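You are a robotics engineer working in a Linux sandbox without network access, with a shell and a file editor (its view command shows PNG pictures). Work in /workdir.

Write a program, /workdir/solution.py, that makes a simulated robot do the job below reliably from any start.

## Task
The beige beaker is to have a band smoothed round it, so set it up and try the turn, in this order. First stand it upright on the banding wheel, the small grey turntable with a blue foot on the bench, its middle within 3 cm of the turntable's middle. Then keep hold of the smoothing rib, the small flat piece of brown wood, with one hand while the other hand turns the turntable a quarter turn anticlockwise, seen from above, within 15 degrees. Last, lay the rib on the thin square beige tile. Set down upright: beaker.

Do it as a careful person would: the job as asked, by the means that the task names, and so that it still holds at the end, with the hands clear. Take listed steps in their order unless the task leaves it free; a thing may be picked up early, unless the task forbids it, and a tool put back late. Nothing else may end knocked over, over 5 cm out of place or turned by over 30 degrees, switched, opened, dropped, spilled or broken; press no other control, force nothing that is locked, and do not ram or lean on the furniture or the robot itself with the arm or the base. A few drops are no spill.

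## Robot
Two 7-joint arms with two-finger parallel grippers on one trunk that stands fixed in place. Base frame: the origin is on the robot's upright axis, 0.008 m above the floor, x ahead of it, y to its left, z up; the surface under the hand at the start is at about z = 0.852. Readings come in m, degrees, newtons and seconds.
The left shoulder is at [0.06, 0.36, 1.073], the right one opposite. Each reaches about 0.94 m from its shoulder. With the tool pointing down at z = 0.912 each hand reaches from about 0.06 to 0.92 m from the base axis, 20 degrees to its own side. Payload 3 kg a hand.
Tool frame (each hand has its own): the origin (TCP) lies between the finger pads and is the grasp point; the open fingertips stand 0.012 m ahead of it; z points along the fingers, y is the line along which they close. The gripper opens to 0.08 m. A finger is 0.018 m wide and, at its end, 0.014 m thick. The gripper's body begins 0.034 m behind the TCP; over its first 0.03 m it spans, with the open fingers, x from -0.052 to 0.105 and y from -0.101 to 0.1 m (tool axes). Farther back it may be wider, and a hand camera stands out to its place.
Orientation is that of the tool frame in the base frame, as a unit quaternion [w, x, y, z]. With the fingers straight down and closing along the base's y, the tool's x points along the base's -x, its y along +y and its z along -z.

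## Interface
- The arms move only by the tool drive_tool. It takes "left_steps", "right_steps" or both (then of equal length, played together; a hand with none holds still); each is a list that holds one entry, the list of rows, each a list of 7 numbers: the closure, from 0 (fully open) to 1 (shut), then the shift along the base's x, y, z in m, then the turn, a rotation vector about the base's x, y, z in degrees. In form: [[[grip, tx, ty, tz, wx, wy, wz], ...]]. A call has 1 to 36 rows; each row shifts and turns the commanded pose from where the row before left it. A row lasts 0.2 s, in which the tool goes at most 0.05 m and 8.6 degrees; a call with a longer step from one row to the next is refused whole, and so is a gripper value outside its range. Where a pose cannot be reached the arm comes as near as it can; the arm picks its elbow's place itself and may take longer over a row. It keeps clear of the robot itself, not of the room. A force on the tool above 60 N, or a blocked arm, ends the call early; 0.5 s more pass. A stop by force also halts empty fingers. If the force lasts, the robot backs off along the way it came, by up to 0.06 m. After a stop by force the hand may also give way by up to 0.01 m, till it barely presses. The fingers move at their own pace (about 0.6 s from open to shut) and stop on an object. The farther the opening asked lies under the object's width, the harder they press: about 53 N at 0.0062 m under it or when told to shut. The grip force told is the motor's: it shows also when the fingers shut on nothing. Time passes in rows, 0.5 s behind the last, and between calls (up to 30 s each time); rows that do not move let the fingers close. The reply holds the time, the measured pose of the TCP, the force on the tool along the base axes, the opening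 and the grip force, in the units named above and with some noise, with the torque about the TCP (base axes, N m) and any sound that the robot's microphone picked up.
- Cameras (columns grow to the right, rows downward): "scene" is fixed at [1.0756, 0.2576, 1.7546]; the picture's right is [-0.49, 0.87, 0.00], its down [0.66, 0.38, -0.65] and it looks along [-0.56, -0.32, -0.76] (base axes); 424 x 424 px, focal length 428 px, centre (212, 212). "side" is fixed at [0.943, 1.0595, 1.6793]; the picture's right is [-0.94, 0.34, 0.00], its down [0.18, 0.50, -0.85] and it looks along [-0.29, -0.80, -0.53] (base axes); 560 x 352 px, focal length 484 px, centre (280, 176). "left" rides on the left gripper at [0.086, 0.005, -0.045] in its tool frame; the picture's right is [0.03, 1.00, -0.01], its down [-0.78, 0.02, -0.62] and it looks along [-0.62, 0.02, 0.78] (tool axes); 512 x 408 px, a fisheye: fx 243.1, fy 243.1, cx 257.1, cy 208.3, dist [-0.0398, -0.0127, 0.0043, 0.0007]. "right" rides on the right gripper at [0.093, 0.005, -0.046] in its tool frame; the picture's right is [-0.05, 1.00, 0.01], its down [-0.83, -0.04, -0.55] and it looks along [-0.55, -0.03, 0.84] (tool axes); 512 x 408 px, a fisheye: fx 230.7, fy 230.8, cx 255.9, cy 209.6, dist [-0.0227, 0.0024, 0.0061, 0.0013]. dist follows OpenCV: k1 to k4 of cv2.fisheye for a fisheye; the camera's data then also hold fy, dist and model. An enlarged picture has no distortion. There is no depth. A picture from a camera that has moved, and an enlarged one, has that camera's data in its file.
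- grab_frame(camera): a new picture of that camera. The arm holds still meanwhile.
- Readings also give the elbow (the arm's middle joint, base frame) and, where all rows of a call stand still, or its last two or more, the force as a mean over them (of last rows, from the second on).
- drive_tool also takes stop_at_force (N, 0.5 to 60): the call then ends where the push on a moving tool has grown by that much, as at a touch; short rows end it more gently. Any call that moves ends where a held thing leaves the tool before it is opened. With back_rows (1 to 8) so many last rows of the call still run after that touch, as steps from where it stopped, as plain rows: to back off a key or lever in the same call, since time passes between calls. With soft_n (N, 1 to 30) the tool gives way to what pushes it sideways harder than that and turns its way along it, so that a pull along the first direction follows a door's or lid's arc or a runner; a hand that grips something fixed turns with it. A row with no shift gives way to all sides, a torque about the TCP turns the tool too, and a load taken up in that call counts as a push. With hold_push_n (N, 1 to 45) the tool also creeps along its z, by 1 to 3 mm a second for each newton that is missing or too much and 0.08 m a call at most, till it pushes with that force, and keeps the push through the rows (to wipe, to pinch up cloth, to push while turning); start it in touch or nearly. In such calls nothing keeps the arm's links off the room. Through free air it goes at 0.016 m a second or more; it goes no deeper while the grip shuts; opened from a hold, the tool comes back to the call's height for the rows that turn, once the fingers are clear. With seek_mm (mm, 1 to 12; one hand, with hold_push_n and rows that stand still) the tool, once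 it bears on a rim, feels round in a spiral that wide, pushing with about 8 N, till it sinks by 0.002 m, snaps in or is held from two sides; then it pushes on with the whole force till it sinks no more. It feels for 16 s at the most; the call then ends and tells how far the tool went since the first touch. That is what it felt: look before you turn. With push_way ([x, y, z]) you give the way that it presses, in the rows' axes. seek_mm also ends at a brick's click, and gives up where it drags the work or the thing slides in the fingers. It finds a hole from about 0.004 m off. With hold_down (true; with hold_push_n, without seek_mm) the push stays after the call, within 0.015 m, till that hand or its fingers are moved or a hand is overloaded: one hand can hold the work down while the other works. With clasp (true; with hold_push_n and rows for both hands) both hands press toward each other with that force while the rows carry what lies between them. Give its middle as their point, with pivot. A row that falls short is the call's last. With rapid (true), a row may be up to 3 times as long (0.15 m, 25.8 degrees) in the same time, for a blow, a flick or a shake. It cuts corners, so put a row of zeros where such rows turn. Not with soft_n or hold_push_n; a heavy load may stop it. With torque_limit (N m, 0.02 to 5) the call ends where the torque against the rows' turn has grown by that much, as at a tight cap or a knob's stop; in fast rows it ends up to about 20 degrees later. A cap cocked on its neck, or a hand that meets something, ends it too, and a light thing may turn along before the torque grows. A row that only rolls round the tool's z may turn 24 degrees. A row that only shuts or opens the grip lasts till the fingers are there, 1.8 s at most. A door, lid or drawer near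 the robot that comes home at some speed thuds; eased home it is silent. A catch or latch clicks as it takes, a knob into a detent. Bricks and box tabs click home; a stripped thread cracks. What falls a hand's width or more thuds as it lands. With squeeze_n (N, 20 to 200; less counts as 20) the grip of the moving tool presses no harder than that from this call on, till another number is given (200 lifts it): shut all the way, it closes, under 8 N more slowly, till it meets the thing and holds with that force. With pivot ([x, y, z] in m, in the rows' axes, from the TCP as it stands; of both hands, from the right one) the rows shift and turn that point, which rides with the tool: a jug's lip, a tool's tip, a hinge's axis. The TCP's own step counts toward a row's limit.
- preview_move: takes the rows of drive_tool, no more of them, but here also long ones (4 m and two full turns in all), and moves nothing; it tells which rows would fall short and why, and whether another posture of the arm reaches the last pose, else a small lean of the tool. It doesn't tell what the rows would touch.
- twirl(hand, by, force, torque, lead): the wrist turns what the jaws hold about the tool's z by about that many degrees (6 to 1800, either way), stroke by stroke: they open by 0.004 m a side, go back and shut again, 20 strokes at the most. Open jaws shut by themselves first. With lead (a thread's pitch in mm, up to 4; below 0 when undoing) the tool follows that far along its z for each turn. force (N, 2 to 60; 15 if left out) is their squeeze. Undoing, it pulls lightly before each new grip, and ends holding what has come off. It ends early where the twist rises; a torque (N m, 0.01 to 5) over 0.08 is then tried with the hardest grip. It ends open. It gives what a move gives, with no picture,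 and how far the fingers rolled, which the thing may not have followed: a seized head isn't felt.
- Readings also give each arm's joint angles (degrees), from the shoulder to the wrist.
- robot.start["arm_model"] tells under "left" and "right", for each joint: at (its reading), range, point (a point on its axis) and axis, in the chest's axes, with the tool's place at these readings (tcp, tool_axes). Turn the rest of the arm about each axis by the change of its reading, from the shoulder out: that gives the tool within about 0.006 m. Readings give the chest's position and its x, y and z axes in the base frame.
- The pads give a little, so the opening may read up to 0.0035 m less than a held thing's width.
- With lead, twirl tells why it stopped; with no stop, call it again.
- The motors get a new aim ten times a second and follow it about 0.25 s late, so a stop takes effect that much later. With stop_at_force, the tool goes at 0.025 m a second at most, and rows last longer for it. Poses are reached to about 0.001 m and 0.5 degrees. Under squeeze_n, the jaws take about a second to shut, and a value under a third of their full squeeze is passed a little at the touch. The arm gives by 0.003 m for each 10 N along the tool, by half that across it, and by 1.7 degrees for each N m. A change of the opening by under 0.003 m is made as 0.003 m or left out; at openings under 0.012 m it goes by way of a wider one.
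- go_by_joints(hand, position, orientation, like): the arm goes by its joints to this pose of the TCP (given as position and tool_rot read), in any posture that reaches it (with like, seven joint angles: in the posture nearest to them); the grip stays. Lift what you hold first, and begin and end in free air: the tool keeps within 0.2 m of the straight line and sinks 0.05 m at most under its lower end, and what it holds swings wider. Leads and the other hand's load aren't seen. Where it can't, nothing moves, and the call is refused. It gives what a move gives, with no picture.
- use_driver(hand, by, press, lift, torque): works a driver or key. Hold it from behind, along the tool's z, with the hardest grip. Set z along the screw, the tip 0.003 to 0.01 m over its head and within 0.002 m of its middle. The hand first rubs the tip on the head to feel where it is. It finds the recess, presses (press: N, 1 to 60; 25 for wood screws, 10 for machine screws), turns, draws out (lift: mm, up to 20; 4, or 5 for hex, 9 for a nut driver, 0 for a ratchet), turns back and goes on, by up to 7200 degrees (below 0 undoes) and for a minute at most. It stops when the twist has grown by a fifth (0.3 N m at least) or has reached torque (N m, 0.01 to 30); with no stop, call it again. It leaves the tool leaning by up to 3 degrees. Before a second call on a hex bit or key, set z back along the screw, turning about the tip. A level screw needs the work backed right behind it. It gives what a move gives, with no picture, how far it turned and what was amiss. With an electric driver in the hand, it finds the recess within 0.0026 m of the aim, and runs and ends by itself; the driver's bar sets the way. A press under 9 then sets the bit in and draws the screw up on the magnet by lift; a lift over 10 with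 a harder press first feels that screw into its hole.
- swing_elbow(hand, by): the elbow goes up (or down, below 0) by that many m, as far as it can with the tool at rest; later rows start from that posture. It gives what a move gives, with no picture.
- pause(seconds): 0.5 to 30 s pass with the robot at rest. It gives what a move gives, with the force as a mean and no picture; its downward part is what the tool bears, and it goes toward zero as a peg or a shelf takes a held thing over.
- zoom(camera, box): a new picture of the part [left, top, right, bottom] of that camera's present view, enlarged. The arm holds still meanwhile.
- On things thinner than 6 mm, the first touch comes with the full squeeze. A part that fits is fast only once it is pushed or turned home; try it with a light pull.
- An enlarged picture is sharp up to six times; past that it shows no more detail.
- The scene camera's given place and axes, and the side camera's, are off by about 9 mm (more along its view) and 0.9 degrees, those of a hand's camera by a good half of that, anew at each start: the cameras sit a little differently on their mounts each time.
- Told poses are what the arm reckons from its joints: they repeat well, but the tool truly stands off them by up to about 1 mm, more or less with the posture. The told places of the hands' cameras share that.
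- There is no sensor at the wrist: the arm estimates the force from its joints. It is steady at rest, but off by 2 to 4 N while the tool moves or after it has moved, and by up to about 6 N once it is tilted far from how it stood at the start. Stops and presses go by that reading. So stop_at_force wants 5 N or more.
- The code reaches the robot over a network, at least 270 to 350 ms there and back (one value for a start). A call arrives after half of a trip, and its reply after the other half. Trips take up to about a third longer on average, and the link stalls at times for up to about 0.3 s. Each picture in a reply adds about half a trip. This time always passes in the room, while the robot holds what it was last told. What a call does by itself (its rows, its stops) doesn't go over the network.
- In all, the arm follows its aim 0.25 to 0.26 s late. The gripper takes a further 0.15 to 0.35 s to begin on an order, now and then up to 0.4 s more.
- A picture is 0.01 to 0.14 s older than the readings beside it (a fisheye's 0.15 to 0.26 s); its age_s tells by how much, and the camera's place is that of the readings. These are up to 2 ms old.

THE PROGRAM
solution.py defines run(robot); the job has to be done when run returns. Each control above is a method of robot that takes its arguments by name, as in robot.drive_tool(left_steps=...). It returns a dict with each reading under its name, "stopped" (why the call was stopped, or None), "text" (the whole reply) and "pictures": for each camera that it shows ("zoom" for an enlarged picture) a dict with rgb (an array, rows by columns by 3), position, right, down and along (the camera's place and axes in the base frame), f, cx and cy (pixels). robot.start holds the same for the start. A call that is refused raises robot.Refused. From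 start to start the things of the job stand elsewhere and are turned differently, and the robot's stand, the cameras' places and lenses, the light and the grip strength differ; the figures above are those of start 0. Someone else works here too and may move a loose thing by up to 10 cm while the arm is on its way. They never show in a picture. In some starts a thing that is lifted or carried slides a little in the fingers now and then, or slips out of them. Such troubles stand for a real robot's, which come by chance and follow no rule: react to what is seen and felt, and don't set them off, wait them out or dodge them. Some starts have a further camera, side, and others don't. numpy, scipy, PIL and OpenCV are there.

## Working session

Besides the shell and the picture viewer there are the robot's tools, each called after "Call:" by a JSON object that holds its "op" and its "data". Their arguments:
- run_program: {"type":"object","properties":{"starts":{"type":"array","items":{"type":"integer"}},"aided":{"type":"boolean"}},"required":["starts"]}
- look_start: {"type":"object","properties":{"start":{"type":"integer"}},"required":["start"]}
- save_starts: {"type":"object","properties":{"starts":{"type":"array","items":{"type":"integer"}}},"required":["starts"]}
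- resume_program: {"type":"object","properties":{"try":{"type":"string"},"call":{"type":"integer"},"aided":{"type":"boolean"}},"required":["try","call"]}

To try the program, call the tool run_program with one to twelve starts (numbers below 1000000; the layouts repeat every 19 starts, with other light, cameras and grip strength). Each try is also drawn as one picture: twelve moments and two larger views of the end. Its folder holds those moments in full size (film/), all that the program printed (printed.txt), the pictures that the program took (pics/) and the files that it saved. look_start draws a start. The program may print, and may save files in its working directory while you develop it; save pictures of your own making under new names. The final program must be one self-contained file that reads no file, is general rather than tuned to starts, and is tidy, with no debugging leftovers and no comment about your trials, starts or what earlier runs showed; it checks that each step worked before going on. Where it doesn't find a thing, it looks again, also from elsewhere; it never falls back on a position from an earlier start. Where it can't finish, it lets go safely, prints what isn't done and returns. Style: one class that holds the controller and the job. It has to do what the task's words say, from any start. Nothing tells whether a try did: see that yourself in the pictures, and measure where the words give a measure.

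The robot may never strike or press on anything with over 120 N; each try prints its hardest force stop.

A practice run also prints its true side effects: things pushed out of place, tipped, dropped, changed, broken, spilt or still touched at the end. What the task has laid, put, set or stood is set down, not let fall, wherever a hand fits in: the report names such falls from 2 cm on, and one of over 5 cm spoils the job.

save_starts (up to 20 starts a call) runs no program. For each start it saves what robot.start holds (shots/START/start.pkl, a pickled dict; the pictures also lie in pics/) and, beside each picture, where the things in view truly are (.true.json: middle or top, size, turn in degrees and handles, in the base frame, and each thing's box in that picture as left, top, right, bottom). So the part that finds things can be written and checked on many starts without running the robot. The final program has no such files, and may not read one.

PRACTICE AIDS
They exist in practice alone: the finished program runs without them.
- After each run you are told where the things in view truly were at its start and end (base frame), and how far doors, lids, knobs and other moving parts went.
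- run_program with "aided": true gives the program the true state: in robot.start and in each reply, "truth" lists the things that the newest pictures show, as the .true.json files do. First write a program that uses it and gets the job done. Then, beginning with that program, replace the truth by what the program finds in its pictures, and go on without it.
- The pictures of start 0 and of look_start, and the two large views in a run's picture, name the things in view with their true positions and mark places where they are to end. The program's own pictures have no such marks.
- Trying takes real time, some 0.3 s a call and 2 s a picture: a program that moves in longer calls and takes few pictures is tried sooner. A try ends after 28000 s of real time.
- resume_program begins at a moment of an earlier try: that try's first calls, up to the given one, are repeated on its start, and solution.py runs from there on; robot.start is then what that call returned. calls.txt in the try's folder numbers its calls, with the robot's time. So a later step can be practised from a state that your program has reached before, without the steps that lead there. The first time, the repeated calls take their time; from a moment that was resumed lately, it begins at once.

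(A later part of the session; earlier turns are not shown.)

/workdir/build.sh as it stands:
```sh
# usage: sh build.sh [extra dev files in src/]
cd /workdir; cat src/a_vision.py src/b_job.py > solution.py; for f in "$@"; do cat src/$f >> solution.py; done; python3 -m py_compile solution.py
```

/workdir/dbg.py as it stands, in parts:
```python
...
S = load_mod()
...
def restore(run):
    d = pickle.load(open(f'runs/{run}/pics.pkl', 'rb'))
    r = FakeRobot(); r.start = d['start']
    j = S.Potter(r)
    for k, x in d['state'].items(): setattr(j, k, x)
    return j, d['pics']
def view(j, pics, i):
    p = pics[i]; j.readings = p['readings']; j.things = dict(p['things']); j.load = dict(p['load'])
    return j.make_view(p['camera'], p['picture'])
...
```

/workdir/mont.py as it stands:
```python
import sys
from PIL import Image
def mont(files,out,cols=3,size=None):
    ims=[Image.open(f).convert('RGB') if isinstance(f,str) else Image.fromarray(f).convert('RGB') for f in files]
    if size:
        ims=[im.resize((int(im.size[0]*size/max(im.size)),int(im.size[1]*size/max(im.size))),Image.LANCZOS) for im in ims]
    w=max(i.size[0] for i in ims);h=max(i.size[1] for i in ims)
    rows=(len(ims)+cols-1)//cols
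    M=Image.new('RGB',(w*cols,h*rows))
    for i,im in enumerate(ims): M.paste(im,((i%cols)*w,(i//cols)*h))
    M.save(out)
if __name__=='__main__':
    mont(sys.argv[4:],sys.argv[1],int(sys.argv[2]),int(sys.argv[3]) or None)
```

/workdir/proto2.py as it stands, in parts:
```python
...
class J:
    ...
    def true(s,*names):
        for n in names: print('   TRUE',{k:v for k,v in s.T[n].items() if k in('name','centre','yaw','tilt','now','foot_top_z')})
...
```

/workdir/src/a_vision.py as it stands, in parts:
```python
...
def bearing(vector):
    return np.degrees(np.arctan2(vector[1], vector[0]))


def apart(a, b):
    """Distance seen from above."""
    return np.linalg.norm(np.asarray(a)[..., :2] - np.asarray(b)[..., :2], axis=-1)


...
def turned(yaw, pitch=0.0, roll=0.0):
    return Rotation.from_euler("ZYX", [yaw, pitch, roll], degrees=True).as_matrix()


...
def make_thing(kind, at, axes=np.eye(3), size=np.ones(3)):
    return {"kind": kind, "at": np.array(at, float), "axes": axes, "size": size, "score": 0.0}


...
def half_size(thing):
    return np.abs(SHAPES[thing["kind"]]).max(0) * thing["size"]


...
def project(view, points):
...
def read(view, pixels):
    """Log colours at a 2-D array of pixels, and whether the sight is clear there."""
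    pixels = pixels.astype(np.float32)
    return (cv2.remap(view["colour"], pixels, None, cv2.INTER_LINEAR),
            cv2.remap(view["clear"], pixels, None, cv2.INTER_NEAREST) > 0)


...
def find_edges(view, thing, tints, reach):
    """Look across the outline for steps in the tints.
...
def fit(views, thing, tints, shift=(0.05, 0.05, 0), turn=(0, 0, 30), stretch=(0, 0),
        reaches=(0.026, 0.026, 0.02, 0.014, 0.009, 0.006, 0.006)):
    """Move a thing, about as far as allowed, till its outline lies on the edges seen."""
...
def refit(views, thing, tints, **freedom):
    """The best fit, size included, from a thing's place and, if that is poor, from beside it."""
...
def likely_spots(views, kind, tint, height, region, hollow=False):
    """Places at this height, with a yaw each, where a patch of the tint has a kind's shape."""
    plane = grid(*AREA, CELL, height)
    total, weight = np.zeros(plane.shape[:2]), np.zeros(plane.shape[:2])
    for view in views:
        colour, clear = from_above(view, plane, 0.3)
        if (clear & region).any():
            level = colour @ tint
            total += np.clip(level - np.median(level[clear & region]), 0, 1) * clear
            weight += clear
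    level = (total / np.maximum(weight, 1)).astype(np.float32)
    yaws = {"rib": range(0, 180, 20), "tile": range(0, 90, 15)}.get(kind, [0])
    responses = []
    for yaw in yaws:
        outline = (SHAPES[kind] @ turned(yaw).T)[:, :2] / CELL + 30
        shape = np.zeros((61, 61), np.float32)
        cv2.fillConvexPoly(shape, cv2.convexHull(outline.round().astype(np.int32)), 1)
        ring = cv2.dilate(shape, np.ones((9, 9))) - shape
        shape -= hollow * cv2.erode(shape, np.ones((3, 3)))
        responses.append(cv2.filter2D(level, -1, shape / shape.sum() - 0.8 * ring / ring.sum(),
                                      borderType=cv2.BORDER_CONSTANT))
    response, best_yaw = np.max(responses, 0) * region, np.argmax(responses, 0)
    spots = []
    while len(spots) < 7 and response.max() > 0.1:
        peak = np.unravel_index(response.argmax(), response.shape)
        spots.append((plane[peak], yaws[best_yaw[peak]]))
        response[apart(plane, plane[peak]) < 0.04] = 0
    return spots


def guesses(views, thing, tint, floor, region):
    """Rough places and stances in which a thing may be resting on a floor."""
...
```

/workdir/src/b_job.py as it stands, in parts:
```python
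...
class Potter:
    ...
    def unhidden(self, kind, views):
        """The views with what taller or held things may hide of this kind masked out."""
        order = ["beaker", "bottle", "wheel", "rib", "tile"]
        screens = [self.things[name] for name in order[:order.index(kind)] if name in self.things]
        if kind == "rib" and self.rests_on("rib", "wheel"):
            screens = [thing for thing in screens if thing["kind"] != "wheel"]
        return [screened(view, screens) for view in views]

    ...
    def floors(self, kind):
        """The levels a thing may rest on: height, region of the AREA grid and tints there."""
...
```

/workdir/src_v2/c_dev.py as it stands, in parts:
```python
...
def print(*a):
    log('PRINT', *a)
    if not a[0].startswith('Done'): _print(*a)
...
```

View /workdir/runs/010_start51/film.png

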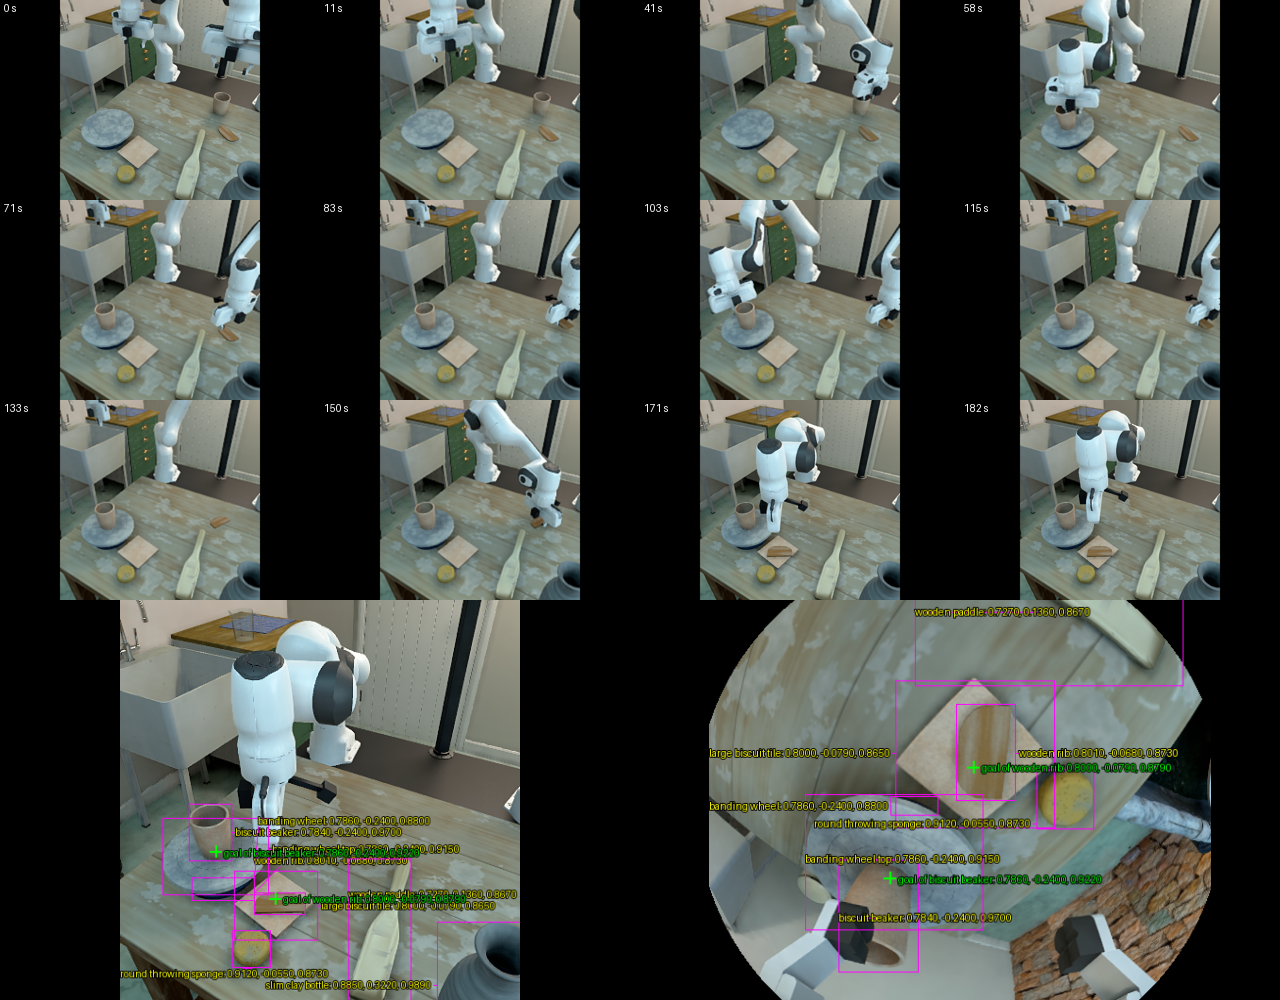

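```bash
cd /workdir && ls runs/010_start51 && sed -n 26,40p runs/010_start51/calls.txt | cut -c1-400; cat runs/010_start51/printed.txt | head; python3 - <<'E'
import pickle
d=pickle.load(open('/workdir/runs/010_start51/pics.pkl','rb'))
print(d['pics'][13]['readings']['text'])
print(d['pics'][14]['readings']['text'])
E
cat dbg.py | head -60; head -12 runs/010_start49/log.txt | cut -c1-150
```

```text
calls.txt
film
film.png
log.txt
pics
pics.pkl
printed.txt
solution.py
26 65.6 s drive_tool
27 66.0 s preview_move
28 71.0 s drive_tool
29 71.4 s grab_frame
30 72.6 s drive_tool
31 76.7 s drive_tool
32 77.7 s drive_tool
33 79.6 s drive_tool
34 81.2 s drive_tool
35 83.1 s drive_tool
36 88.2 s drive_tool
37 88.5 s grab_frame
38 89.1 s preview_move
39 93.0 s drive_tool
40 93.3 s grab_frame
t: 71.0
left_position: [0.5215, 0.2086, 0.9276]
left_tool_rot: [0.0, -0.487, 0.873, -0.001]
left_ft_force: [0.5, -0.5, 1.3]
left_ft_torque: [0.36, 0.17, 0.0]
left_opening: 0.0711
left_finger_force: 0.1
left_joint angles: [-4.7, 2.5, 22.8, 139.5, -1.5, 38.1, 77.6]
left_elbow: [0.1519, 0.336, 1.385]
right_position: [0.3798, -0.5997, 1.1894]
right_tool_rot: [0.001, 0.171, 0.985, 0.003]
right_ft_force: [-1.2, 1.2, 1.0]
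right_ft_torque: [-0.02, -0.02, 0.12]
right_opening: 0.029
right_finger_force: 0.0
right_joint angles: [-27.9, -29.2, -7.3, 130.0, -3.4, 79.1, -13.9]
right_elbow: [-0.0178, -0.3311, 1.3889]
left joints allow a turn about the tool's z of: [280.0, -40.0]
chest position: [-0.0002, -0.0001, 1.0731]
chest axes: [[1.0, 0.0, 0.0001], [0.0, 1.0, 0.0001], [-0.0001, -0.0001, 1.0]]
t: 88.2
left_position: [0.4604, 0.2503, 0.9152]
left_tool_rot: [0.001, -0.508, 0.861, -0.001]
left_ft_force: [0.5, -1.2, -0.4]
left_ft_torque: [0.41, 0.19, 0.06]
left_opening: 0.0483
left_finger_force: 59.0
left_joint angles: [-4.8, -6.9, 20.7, 152.9, 4.5, 33.6, 73.2]
left_elbow: [0.1009, 0.3341, 1.3959]
right_position: [0.7526, -0.2448, 1.0759]
right_tool_rot: [-0.001, -0.084, 0.996, 0.002]
right_ft_force: [-0.3, 0.8, 3.1]
right_ft_torque: [0.09, -0.02, 0.23]
right_opening: 0.029
right_finger_force: 0.0
right_joint angles: [0.4, 28.9, 11.9, 77.8, -5.7, 74.0, 2.9]
right_elbow: [0.2831, -0.341, 1.3109]
right joints allow a turn about the tool's z of: [120.0, -230.0]
chest position: [-0.0002, -0.0, 1.0731]
chest axes: [[1.0, 0.0, 0.0001], [0.0, 1.0, 0.0], [-0.0001, 0.0, 1.0]]
stops so far: 1, the hardest at 60 N
import pickle, sys, numpy as np, cv2, importlib.util
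from mont import mont
def load_mod():
    src = open('src/a_vision.py').read() + open('src/b_job.py').read()
    import types
    m = types.ModuleType('sol'); exec(compile(src, 'sol', 'exec'), m.__dict__); return m
S = load_mod()
class FakeRobot:
    Refused = ValueError
def restore(run):
    d = pickle.load(open(f'runs/{run}/pics.pkl', 'rb'))
    r = FakeRobot(); r.start = d['start']
    j = S.Potter(r)
    for k, x in d['state'].items(): setattr(j, k, x)
    return j, d['pics']
def view(j, pics, i):
    p = pics[i]; j.readings = p['readings']; j.things = dict(p['things']); j.load = dict(p['load'])
    return j.make_view(p['camera'], p['picture'])
def draw(v, things, scale=2, mask=True):
    im = np.array(v['rgb']).copy()
    if mask: im[v['clear'] == 0] = (im[v['clear'] == 0] * [0.7, 0.7, 1.0]).astype(np.uint8)
    im = cv2.resize(im, None, fx=scale, fy=scale, interpolation=cv2.INTER_CUBIC)
    for t in things:
        if (t['at'] - v['eye']) @ v['axes'][:, 2] > 0.02:
            for p in S.silhouette(v, t)[1]:
                cv2.circle(im, tuple(((p + 0.5) * scale - 0.5).round().astype(int).tolist()), 1, (255, 0, 0), -1)
    return im
if __name__ == '__main__':
    j, pics = restore(sys.argv[1])
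    ims = []
    for i in map(int, sys.argv[2:]):
        v = view(j, pics, i)
        th = pics[i + 1]['things'] if i + 1 < len(pics) else pickle.load(open(f'runs/{sys.argv[1]}/pics.pkl', 'rb'))['state']['things']
        ims.append(draw(v, list(th.values())))
    mont(ims, '/tmp/m.png', min(len(ims), 3), 600)
11 search wheel -> <wheel [0.826, -0.208, 0.917] yaw-10 lean0 s1.01 sc0.84> p0,1,2,3,4,5,6,7,8,9 
11 search tile -> <tile [0.63, -0.174, 0.862] yaw101 lean0 s0.99 sc0.90> p0,1,2,3,4,5,6,7,8,9 
11 search beaker -> <beaker [0.396, 0.125, 0.904] yaw-22 lean0 s1.01 sc0.81> p0,1,2,3,4,5,6,7,8,9 
11 search rib -> <rib [0.603, -0.139, 0.859] yaw-170 lean0 s0.85 sc0.48> p0,1,2,3,4,5,6,7,8,9 
11 search bottle -> <bottle [0.892, 0.361, 0.986] yaw-27 lean0 s0.98 sc0.61> p0,1,2,3,4,5,6,7,8,9 
38 search wheel -> <wheel [0.826, -0.207, 0.917] yaw21 lean0 s1.01 sc0.84> p0,1,2,3,4,5,6,7,8,9,10,11,12,13,14,15 
38 search tile -> <tile [0.63, -0.174, 0.862] yaw101 lean0 s0.99 sc0.92> p0,1,2,3,4,5,6,7,8,9,10,11,12,13,14,15 
38 search beaker -> <beaker [0.396, 0.125, 0.905] yaw-12 lean0 s1.00 sc0.87> p0,1,2,3,4,5,6,7,8,9,10,11,12,13,14,15 
38 search rib -> <rib [0.585, -0.159, 0.86] yaw-79 lean0 s0.85 sc0.45> p0,1,2,3,4,5,6,7,8,9,10,11,12,13,14,15 
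38 search bottle -> <bottle [0.892, 0.36, 0.987] yaw-3 lean0 s0.98 sc0.61> p0,1,2,3,4,5,6,7,8,9,10,11,12,13,14,15 
38 search rib 0.1800 -> <rib [0.0, 0.0, 0.0] yaw0 lean0 s1.00 sc0.00> p16,17,18 
38 search rib inf -> <rib [0.64, 0.345, 0.86] yaw90 lean0 s0.99 sc0.79> p16,17,18 
```

```bash
cd /workdir && cat > solution.py <<'E'
def run(robot):
    z0 = robot.start['left_position'][2]
    for step in (0.0039, 0.0039, 0.00385, 0.0038, 0.0035, 0.003, 0.002, 0.002):
        n = min(36, int(0.069 / step))
        r = robot.drive_tool(left_steps=[[[0.11, 0, 0, -step, 0, 0, 0]] * n], stop_at_force=6)
        print(step, r['t'], r['left_position'], r['left_ft_force'], r['stopped'])
        up = z0 - r['left_position'][2]
        r = robot.drive_tool(left_steps=[[[0.11, 0, 0, up / 3, 0, 0, 0]] * 3])
E
```

```text
(no output)
```

Call:
{"op": "resume_program", "data": {"try": "010_start51", "call": 30}}

```text
start 51: the program ran to its end; ended at 124 s after 16 calls; force stops 0; side effects: none; picture: runs/011_start51/film.png
truly, at the start (base frame, m): biscuit beaker middle [0.386, 0.133, 0.907], turned -65.0 degrees; banding wheel top [0.786, -0.24, 0.922], turned -99.0 degrees; wooden rib middle [0.52, 0.209, 0.862], turned -121.0 degrees; banding wheel top middle [0.786, -0.24, 0.915], turned to -0.0 degrees (shut 0.0, open 360.0); large biscuit tile middle [0.8, -0.079, 0.865], turned 169.0 degrees; wooden paddle middle [0.727, 0.136, 0.867], turned 9.0 degrees; slim clay bottle middle [0.885, 0.322, 0.989]; banding wheel middle [0.786, -0.24, 0.88], turned -99.0 degrees
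truly, at the end (base frame, m): biscuit beaker middle [0.786, -0.239, 0.97], turned -94.0 degrees; banding wheel top [0.786, -0.24, 0.922], turned -102.0 degrees; wooden rib middle [0.52, 0.209, 0.862], turned -121.0 degrees; banding wheel top middle [0.786, -0.24, 0.915], turned to -3.3 degrees (shut 0.0, open 360.0); large biscuit tile middle [0.8, -0.079, 0.865], turned 169.0 degrees; wooden paddle middle [0.727, 0.136, 0.867], turned 9.0 degrees; tile drawer middle [0.429, -0.071, 0.728], slid to 0.0382 (shut 0.0, open 0.32); slim clay bottle middle [0.885, 0.322, 0.989]
truly, parts that move: banding wheel top turns from 0 (shut) to 360 (open) degrees: -0 at the start, -3.6 to -0 on the way, -3.3 at the end; tile drawer slides from 0 (shut) to 320 (open) mm: 38.2 at the start, 38.2 to 38.2 on the way, 38.2 at the end
0.0039 76.7 [0.5215, 0.2103, 0.8722] [0.2, -0.3, 1.5] stopped in row 16 (left hand): the force on the tool changed by as much as was asked; the commanded pose now lies on the row's line, as far along as the tool got
0.0039 82.2 [0.5214, 0.2101, 0.872] [0.3, -0.5, 1.0] stopped in row 16 (left hand): the force on the tool changed by as much as was asked; the commanded pose now lies on the row's line, as far along as the tool got
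0.00385 87.8 [0.5212, 0.2102, 0.872] [0.2, -0.1, 1.4] stopped in row 16 (left hand): the force on the tool changed by as much as was asked; the commanded pose now lies on the row's line, as far along as the tool got
0.0038 93.4 [0.5213, 0.21, 0.872] [0.1, 0.2, 1.7] stopped in row 17 (left hand): the force on the tool changed by as much as was asked; the commanded pose now lies on the row's line, as far along as the tool got
0.0035 99.3 [0.5212, 0.2099, 0.872] [1.7, 0.3, 0.7] stopped in row 18 (left hand): the force on the tool changed by as much as was asked; the commanded pose now lies on the row's line, as far along as the tool got
0.003 105.7 [0.5212, 0.2099, 0.8719] [0.0, -0.6, 1.1] stopped in row 20 (left hand): the force on the tool changed by as much as was asked; the commanded pose now lies on the row's line, as far along as the tool got
0.002 114.0 [0.5213, 0.2099, 0.8719] [1.3, 0.0, 2.3] stopped in row 30 (left hand): the force on the tool changed by as much as was asked; the commanded pose now lies on the row's line, as far along as the tool got
0.002 122.3 [0.5211, 0.2102, 0.8721] [1.9, -1.2, 0.9] stopped in row 30 (left hand): the force on the tool changed by as much as was asked; the commanded pose now lies on the row's line, as far along as the tool got
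```

```bash
cd /workdir && sh build.sh c_dev.py; cat t29.py; python3 dbg.py 010_start49 0 1 2 3 4 5 6 7 8
```

```text
# replay the survey's searches
from dbg import *
import json, glob, sys
from multiprocessing import Pool
N = {'beaker': 'biscuit beaker', 'rib': 'wooden rib', 'tile': 'large biscuit tile', 'wheel': 'banding wheel top', 'bottle': 'slim clay bottle'}
def one(run):
    s = int(run.split('start')[1])
    j, pics = restore(run[5:]); vs = [view(j, pics, i) for i, p in enumerate(pics) if i < 10 and not p['things']]; j.things = {}
    tr = {t['name']: t for f in glob.glob(f'shots/{s%19}/pics/*.true.json') for t in json.load(open(f))['things']}
    out = f'{s:3d}'
    for k in ("wheel", "tile", "beaker", "rib", "bottle"):
        r = j.search(k, j.unhidden(k, vs)); j.things[k] = r
        d = S.apart(r['at'], tr[N[k]]['centre'])*1000 if N[k] in tr else -1
        out += f" | {k} {r['score']:.2f} {d:.0f}mm {r['size'][0]:.2f}" + (f" {r['size'][2]:.2f}" if k=='beaker' else '')
    return out
if __name__ == '__main__':
    cv2.setNumThreads(0); print('\n'.join(Pool(4).map(one, sorted(glob.glob(sys.argv[1])))))
```

View /tmp/m.png

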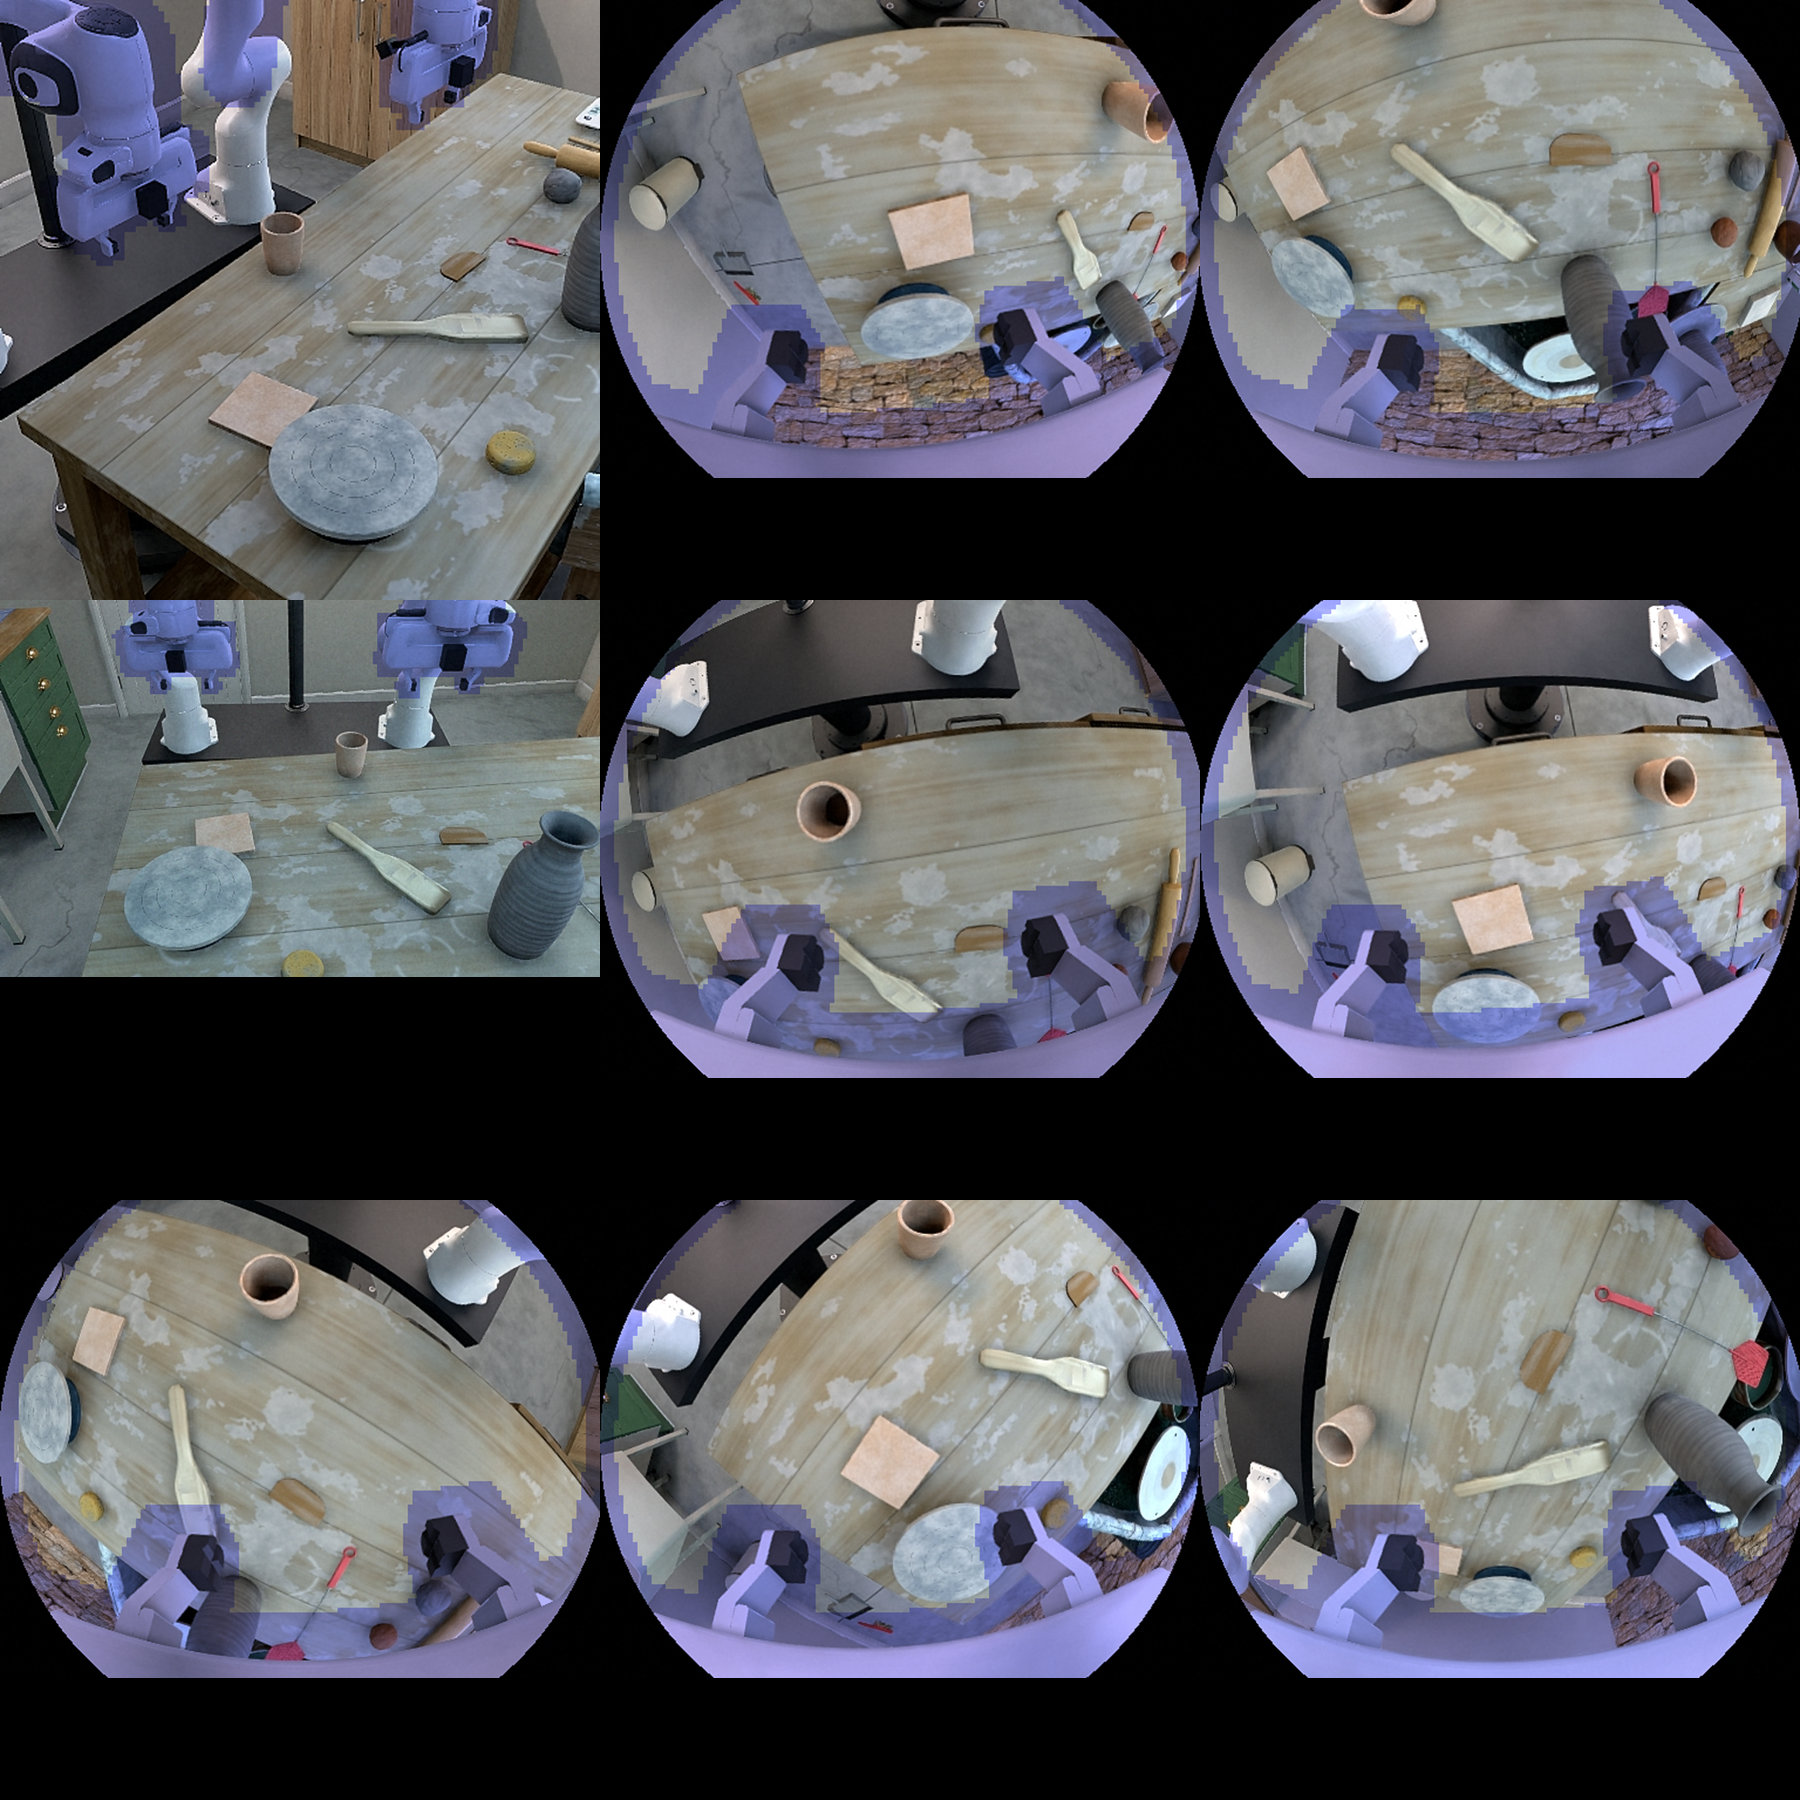

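```bash
cd /workdir && cat > t30.py <<'E'
# rank of the true place among the candidates in the survey
from dbg import *
import json, glob, sys, types
from multiprocessing import Pool
src = open('src/a_vision.py').read() + open('src/b_job.py').read()
import re
src = re.sub(r'len\(spots\) < \d+ and response.max\(\) > 0.1', 'len(spots) < 25 and response.max() > 0.05', src).replace('spots.append((plane[peak], yaws[best_yaw[peak]]))', 'spots.append((plane[peak], response.max()))')
M = types.ModuleType('m'); exec(src, M.__dict__)
N = {'beaker': 'biscuit beaker', 'rib': 'wooden rib', 'tile': 'large biscuit tile', 'wheel': 'banding wheel top', 'bottle': 'slim clay bottle'}
def one(run):
    s = int(run.split('start')[1])
    j, pics = restore(run[5:]); vs = [view(j, pics, i) for i, p in enumerate(pics) if i < 10 and not p['things']]
    later = next(p['things'] for p in pics if len(p['things']) >= 4 and 'rib' in p['things']); j.things = {}
    tr = {t['name']: t for f in glob.glob(f'shots/{s%19}/pics/*.true.json') for t in json.load(open(f))['things']}
    out = f'{s:3d}'
    for k in ("wheel", "tile", "beaker", "rib", "bottle"):
        floor, region, tints = j.floors(k)[0]
        hh = S.half_size(S.make_thing(k, [0,0,0]))[2]
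        sp = M.likely_spots(j.unhidden(k, vs), k, tints[0], floor + (2*hh if k == 'beaker' else min(hh, .03)), region, k == 'beaker')
        if k in later: j.things[k] = later[k]
        if N[k] not in tr: out += ' | -'; continue
        r = [(i, v) for i, (p, v) in enumerate(sp) if S.apart(p, tr[N[k]]['centre']) < 0.03]
        out += f" | {k} " + (f"#{r[0][0]} {r[0][1]:.2f}" if r else 'none')
        if len(sys.argv) > 2 and k == sys.argv[2]: out += '\n' + '\n'.join(f'{p.round(2)} {v:.2f}' for p, v in sp[:14])
    return out
if __name__ == '__main__':
    cv2.setNumThreads(0); print('\n'.join(Pool(4).map(one, sorted(glob.glob(sys.argv[1])))))
E
python3 t30.py 'runs/010_start49' rib; python3 t30.py 'runs/009_start41' bottle; python3 t30.py 'runs/009_*'; python3 t30.py 'runs/010_*'
```

```text
 49 | wheel #0 0.66 | tile #0 0.79 | beaker #1 0.48 | rib #1 0.59
[0.82 0.7  0.86] 0.64
[0.65 0.34 0.86] 0.59
[0.72 0.48 0.86] 0.54
[ 0.61 -0.14  0.86] 0.47
[ 0.59 -0.18  0.86] 0.41
[0.8  0.66 0.86] 0.41
[1.   0.57 0.86] 0.39
[ 0.66 -0.15  0.86] 0.37
[ 0.63 -0.21  0.86] 0.34
[0.78 0.7  0.86] 0.33
[0.68 0.49 0.86] 0.32
[ 0.67 -0.19  0.86] 0.32
[0.75 0.5  0.86] 0.32
[0.65 0.3  0.86] 0.32 | -
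 41 | wheel #0 0.78 | tile #0 0.85 | beaker #0 0.51 | rib #0 0.79 | bottle #7 0.46
[0.99 0.13 0.88] 0.57
[0.99 0.17 0.88] 0.54
[0.21 0.09 0.88] 0.52
[0.99 0.59 0.88] 0.50
[0.63 0.66 0.88] 0.49
[0.99 0.09 0.88] 0.49
[0.98 0.21 0.88] 0.47
[0.83 0.32 0.88] 0.46
[0.99 0.42 0.88] 0.46
[0.21 0.13 0.88] 0.46
[0.21 0.05 0.88] 0.46
[ 0.21 -0.33  0.88] 0.45
[ 0.21 -0.2   0.88] 0.43
[0.21 0.01 0.88] 0.42
 31 | wheel #0 0.76 | tile #0 0.67 | beaker #0 0.42 | rib #0 0.78 | -
 32 | wheel #0 0.73 | tile #0 0.76 | beaker #1 0.46 | rib #1 0.74 | bottle #0 0.48
 33 | wheel #0 0.69 | tile #0 0.88 | beaker #1 0.46 | rib #1 0.65 | -
 34 | wheel #0 0.78 | tile #0 0.87 | beaker #2 0.39 | rib #0 0.79 | -
 35 | wheel #0 0.61 | tile #0 0.81 | beaker #1 0.47 | rib #0 0.74 | -
 36 | wheel #0 0.66 | tile #0 0.85 | beaker #0 0.54 | rib #0 0.74 | -
 37 | wheel #0 0.66 | tile #0 0.82 | beaker #0 0.45 | rib #0 0.77 | bottle #4 0.48
 38 | wheel #0 0.76 | tile #0 0.83 | beaker #0 0.50 | rib #0 0.80 | bottle #0 0.46
 39 | wheel #0 0.59 | tile #0 0.79 | beaker #0 0.47 | rib #0 0.70 | bottle #5 0.44
 40 | wheel #0 0.67 | tile #0 0.82 | beaker #1 0.49 | rib #0 0.65 | bottle #0 0.52
 41 | wheel #0 0.78 | tile #0 0.85 | beaker #0 0.51 | rib #0 0.79 | bottle #7 0.46
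 42 | wheel #0 0.66 | tile #0 0.77 | beaker #0 0.54 | rib #0 0.79 | bottle #1 0.53
 43 | wheel #0 0.71 | tile #0 0.71 | beaker #6 0.40 | rib #1 0.74 | bottle #0 0.47
 44 | wheel #0 0.71 | tile #0 0.79 | beaker #1 0.41 | rib #0 0.72 | -
 45 | wheel #0 0.73 | tile #0 0.75 | beaker #1 0.48 | rib #0 0.80 | -
 46 | wheel #0 0.76 | tile #0 0.81 | beaker #1 0.46 | rib #0 0.79 | -
 47 | wheel #0 0.63 | tile #0 0.86 | beaker #1 0.48 | rib #0 0.72 | bottle #2 0.51
 48 | wheel #0 0.65 | tile #0 0.85 | beaker #0 0.53 | rib #0 0.65 | -
 49 | wheel #0 0.66 | tile #0 0.79 | beaker #1 0.48 | rib #1 0.59 | -
 50 | wheel #0 0.76 | tile #0 0.67 | beaker #3 0.39 | rib #0 0.73 | -
 51 | wheel #0 0.66 | tile #0 0.76 | beaker #1 0.42 | rib #1 0.74 | bottle #1 0.38
 52 | wheel #0 0.72 | tile #0 0.87 | beaker #0 0.45 | rib #1 0.66 | -
 53 | wheel #0 0.66 | tile #0 0.87 | beaker #1 0.52 | rib #0 0.81 | -
 54 | wheel #0 0.68 | tile #0 0.78 | beaker #1 0.45 | rib #0 0.71 | -
```

```bash
cd /workdir && cat > t31.py <<'E'
from dbg import *
j, pics = restore('010_start49'); vs = [view(j, pics, i) for i in range(10)]
later = next(p['things'] for p in pics if 'rib' in p['things'])
j.things = {k: later[k] for k in ('wheel','tile','beaker')}
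vs = j.unhidden('rib', vs)
floor, region, tints = j.floors('rib')[0]
best = S.make_thing('rib', [0,0,0])
for g in S.guesses(vs, best, tints[0], floor, region):
    f = S.fit(vs, g, tints)
    r = S.refit(vs, f, tints)
    print(g['at'].round(3), round(S.bearing(g['axes'][:,0])), '->', f['at'].round(3), round(S.bearing(f['axes'][:,0])), round(f['score'],2), round(r['score'],2), r['size'][0].round(2))
t = S.make_thing('rib', [0.643,0.343,0.86], S.turned(89))
ims=[]
for v in vs:
    e = S.find_edges(v, t, tints, 0.006)
    if not e: print(None); continue
    off, st, noise, worth, _ = e
    print(v['camera'], len(off), (np.abs(off) < 1.8*noise).mean().round(2), (st > .5).mean().round(2), st.mean().round(2), worth.sum().round())
    c = S.project(v, t['at']).round().astype(int)
    crop = lambda a: cv2.resize(cv2.getRectSubPix(np.ascontiguousarray(a), (90, 90), tuple(map(float, c))), (270, 270), interpolation=cv2.INTER_CUBIC)
    col = [crop(np.array(v['rgb']))]
    for tt in tints:
        l = (v['colour'] @ tt).astype(np.float32); l = crop(l); l = np.clip((l - np.median(l)) * 80 + 100, 0, 255).astype(np.uint8)
        col.append(np.dstack([l]*3))
    ims.append(np.vstack(col))
from PIL import Image
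Image.fromarray(np.hstack(ims[:7])).resize((1400,600)).save('/tmp/m.png')
E
python3 t31.py
```

```text
[0.82  0.695 0.86 ] 40 -> [0.821 0.713 0.86 ] 60 0.38 0.36 1.0
[0.82  0.695 0.86 ] -140 -> [0.824 0.712 0.86 ] -129 0.32 0.33 1.0
[0.645 0.34  0.86 ] 0 -> [0.666 0.317 0.86 ] -6 0.18 0.18 1.0
[0.645 0.34  0.86 ] 180 -> [0.62  0.317 0.86 ] -178 0.17 0.17 1.0
[0.715 0.48  0.86 ] 80 -> [0.707 0.464 0.86 ] 49 0.12 0.35 1.0
[0.715 0.48  0.86 ] -100 -> [0.719 0.469 0.86 ] -167 0.33 0.34 1.0
[ 0.61  -0.145  0.86 ] 80 -> [ 0.607 -0.154  0.86 ] 50 0.13 0.37 0.85
[ 0.61  -0.145  0.86 ] -100 -> [ 0.593 -0.17   0.86 ] -79 0.48 0.48 0.85
[ 0.59 -0.18  0.86] 160 -> [ 0.596 -0.183  0.86 ] 102 0.23 0.39 0.85
[ 0.59 -0.18  0.86] -20 -> [ 0.597 -0.192  0.86 ] -79 0.46 0.48 0.85
[0.8  0.66 0.86] 20 -> [0.824 0.713 0.86 ] 50 0.28 0.39 1.0
[0.8  0.66 0.86] -160 -> [0.804 0.696 0.86 ] -175 0.16 0.37 1.0
[0.995 0.565 0.86 ] 40 -> [0.987 0.567 0.86 ] 52 0.1 0.1 1.0
[0.995 0.565 0.86 ] -140 -> [0.986 0.563 0.86 ] -128 0.1 0.1 1.0
scene 48 0.9 0.88 0.75 21.0
right 48 0.81 0.96 0.75 17.0
left 48 1.0 0.98 0.81 36.0
side 48 0.79 0.9 0.78 28.0
left 39 0.87 1.0 0.81 25.0
right 48 0.9 0.96 0.71 19.0
left 48 0.92 0.98 0.8 34.0
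right 48 0.96 0.98 0.78 22.0
left 48 0.94 1.0 0.82 38.0
None
```

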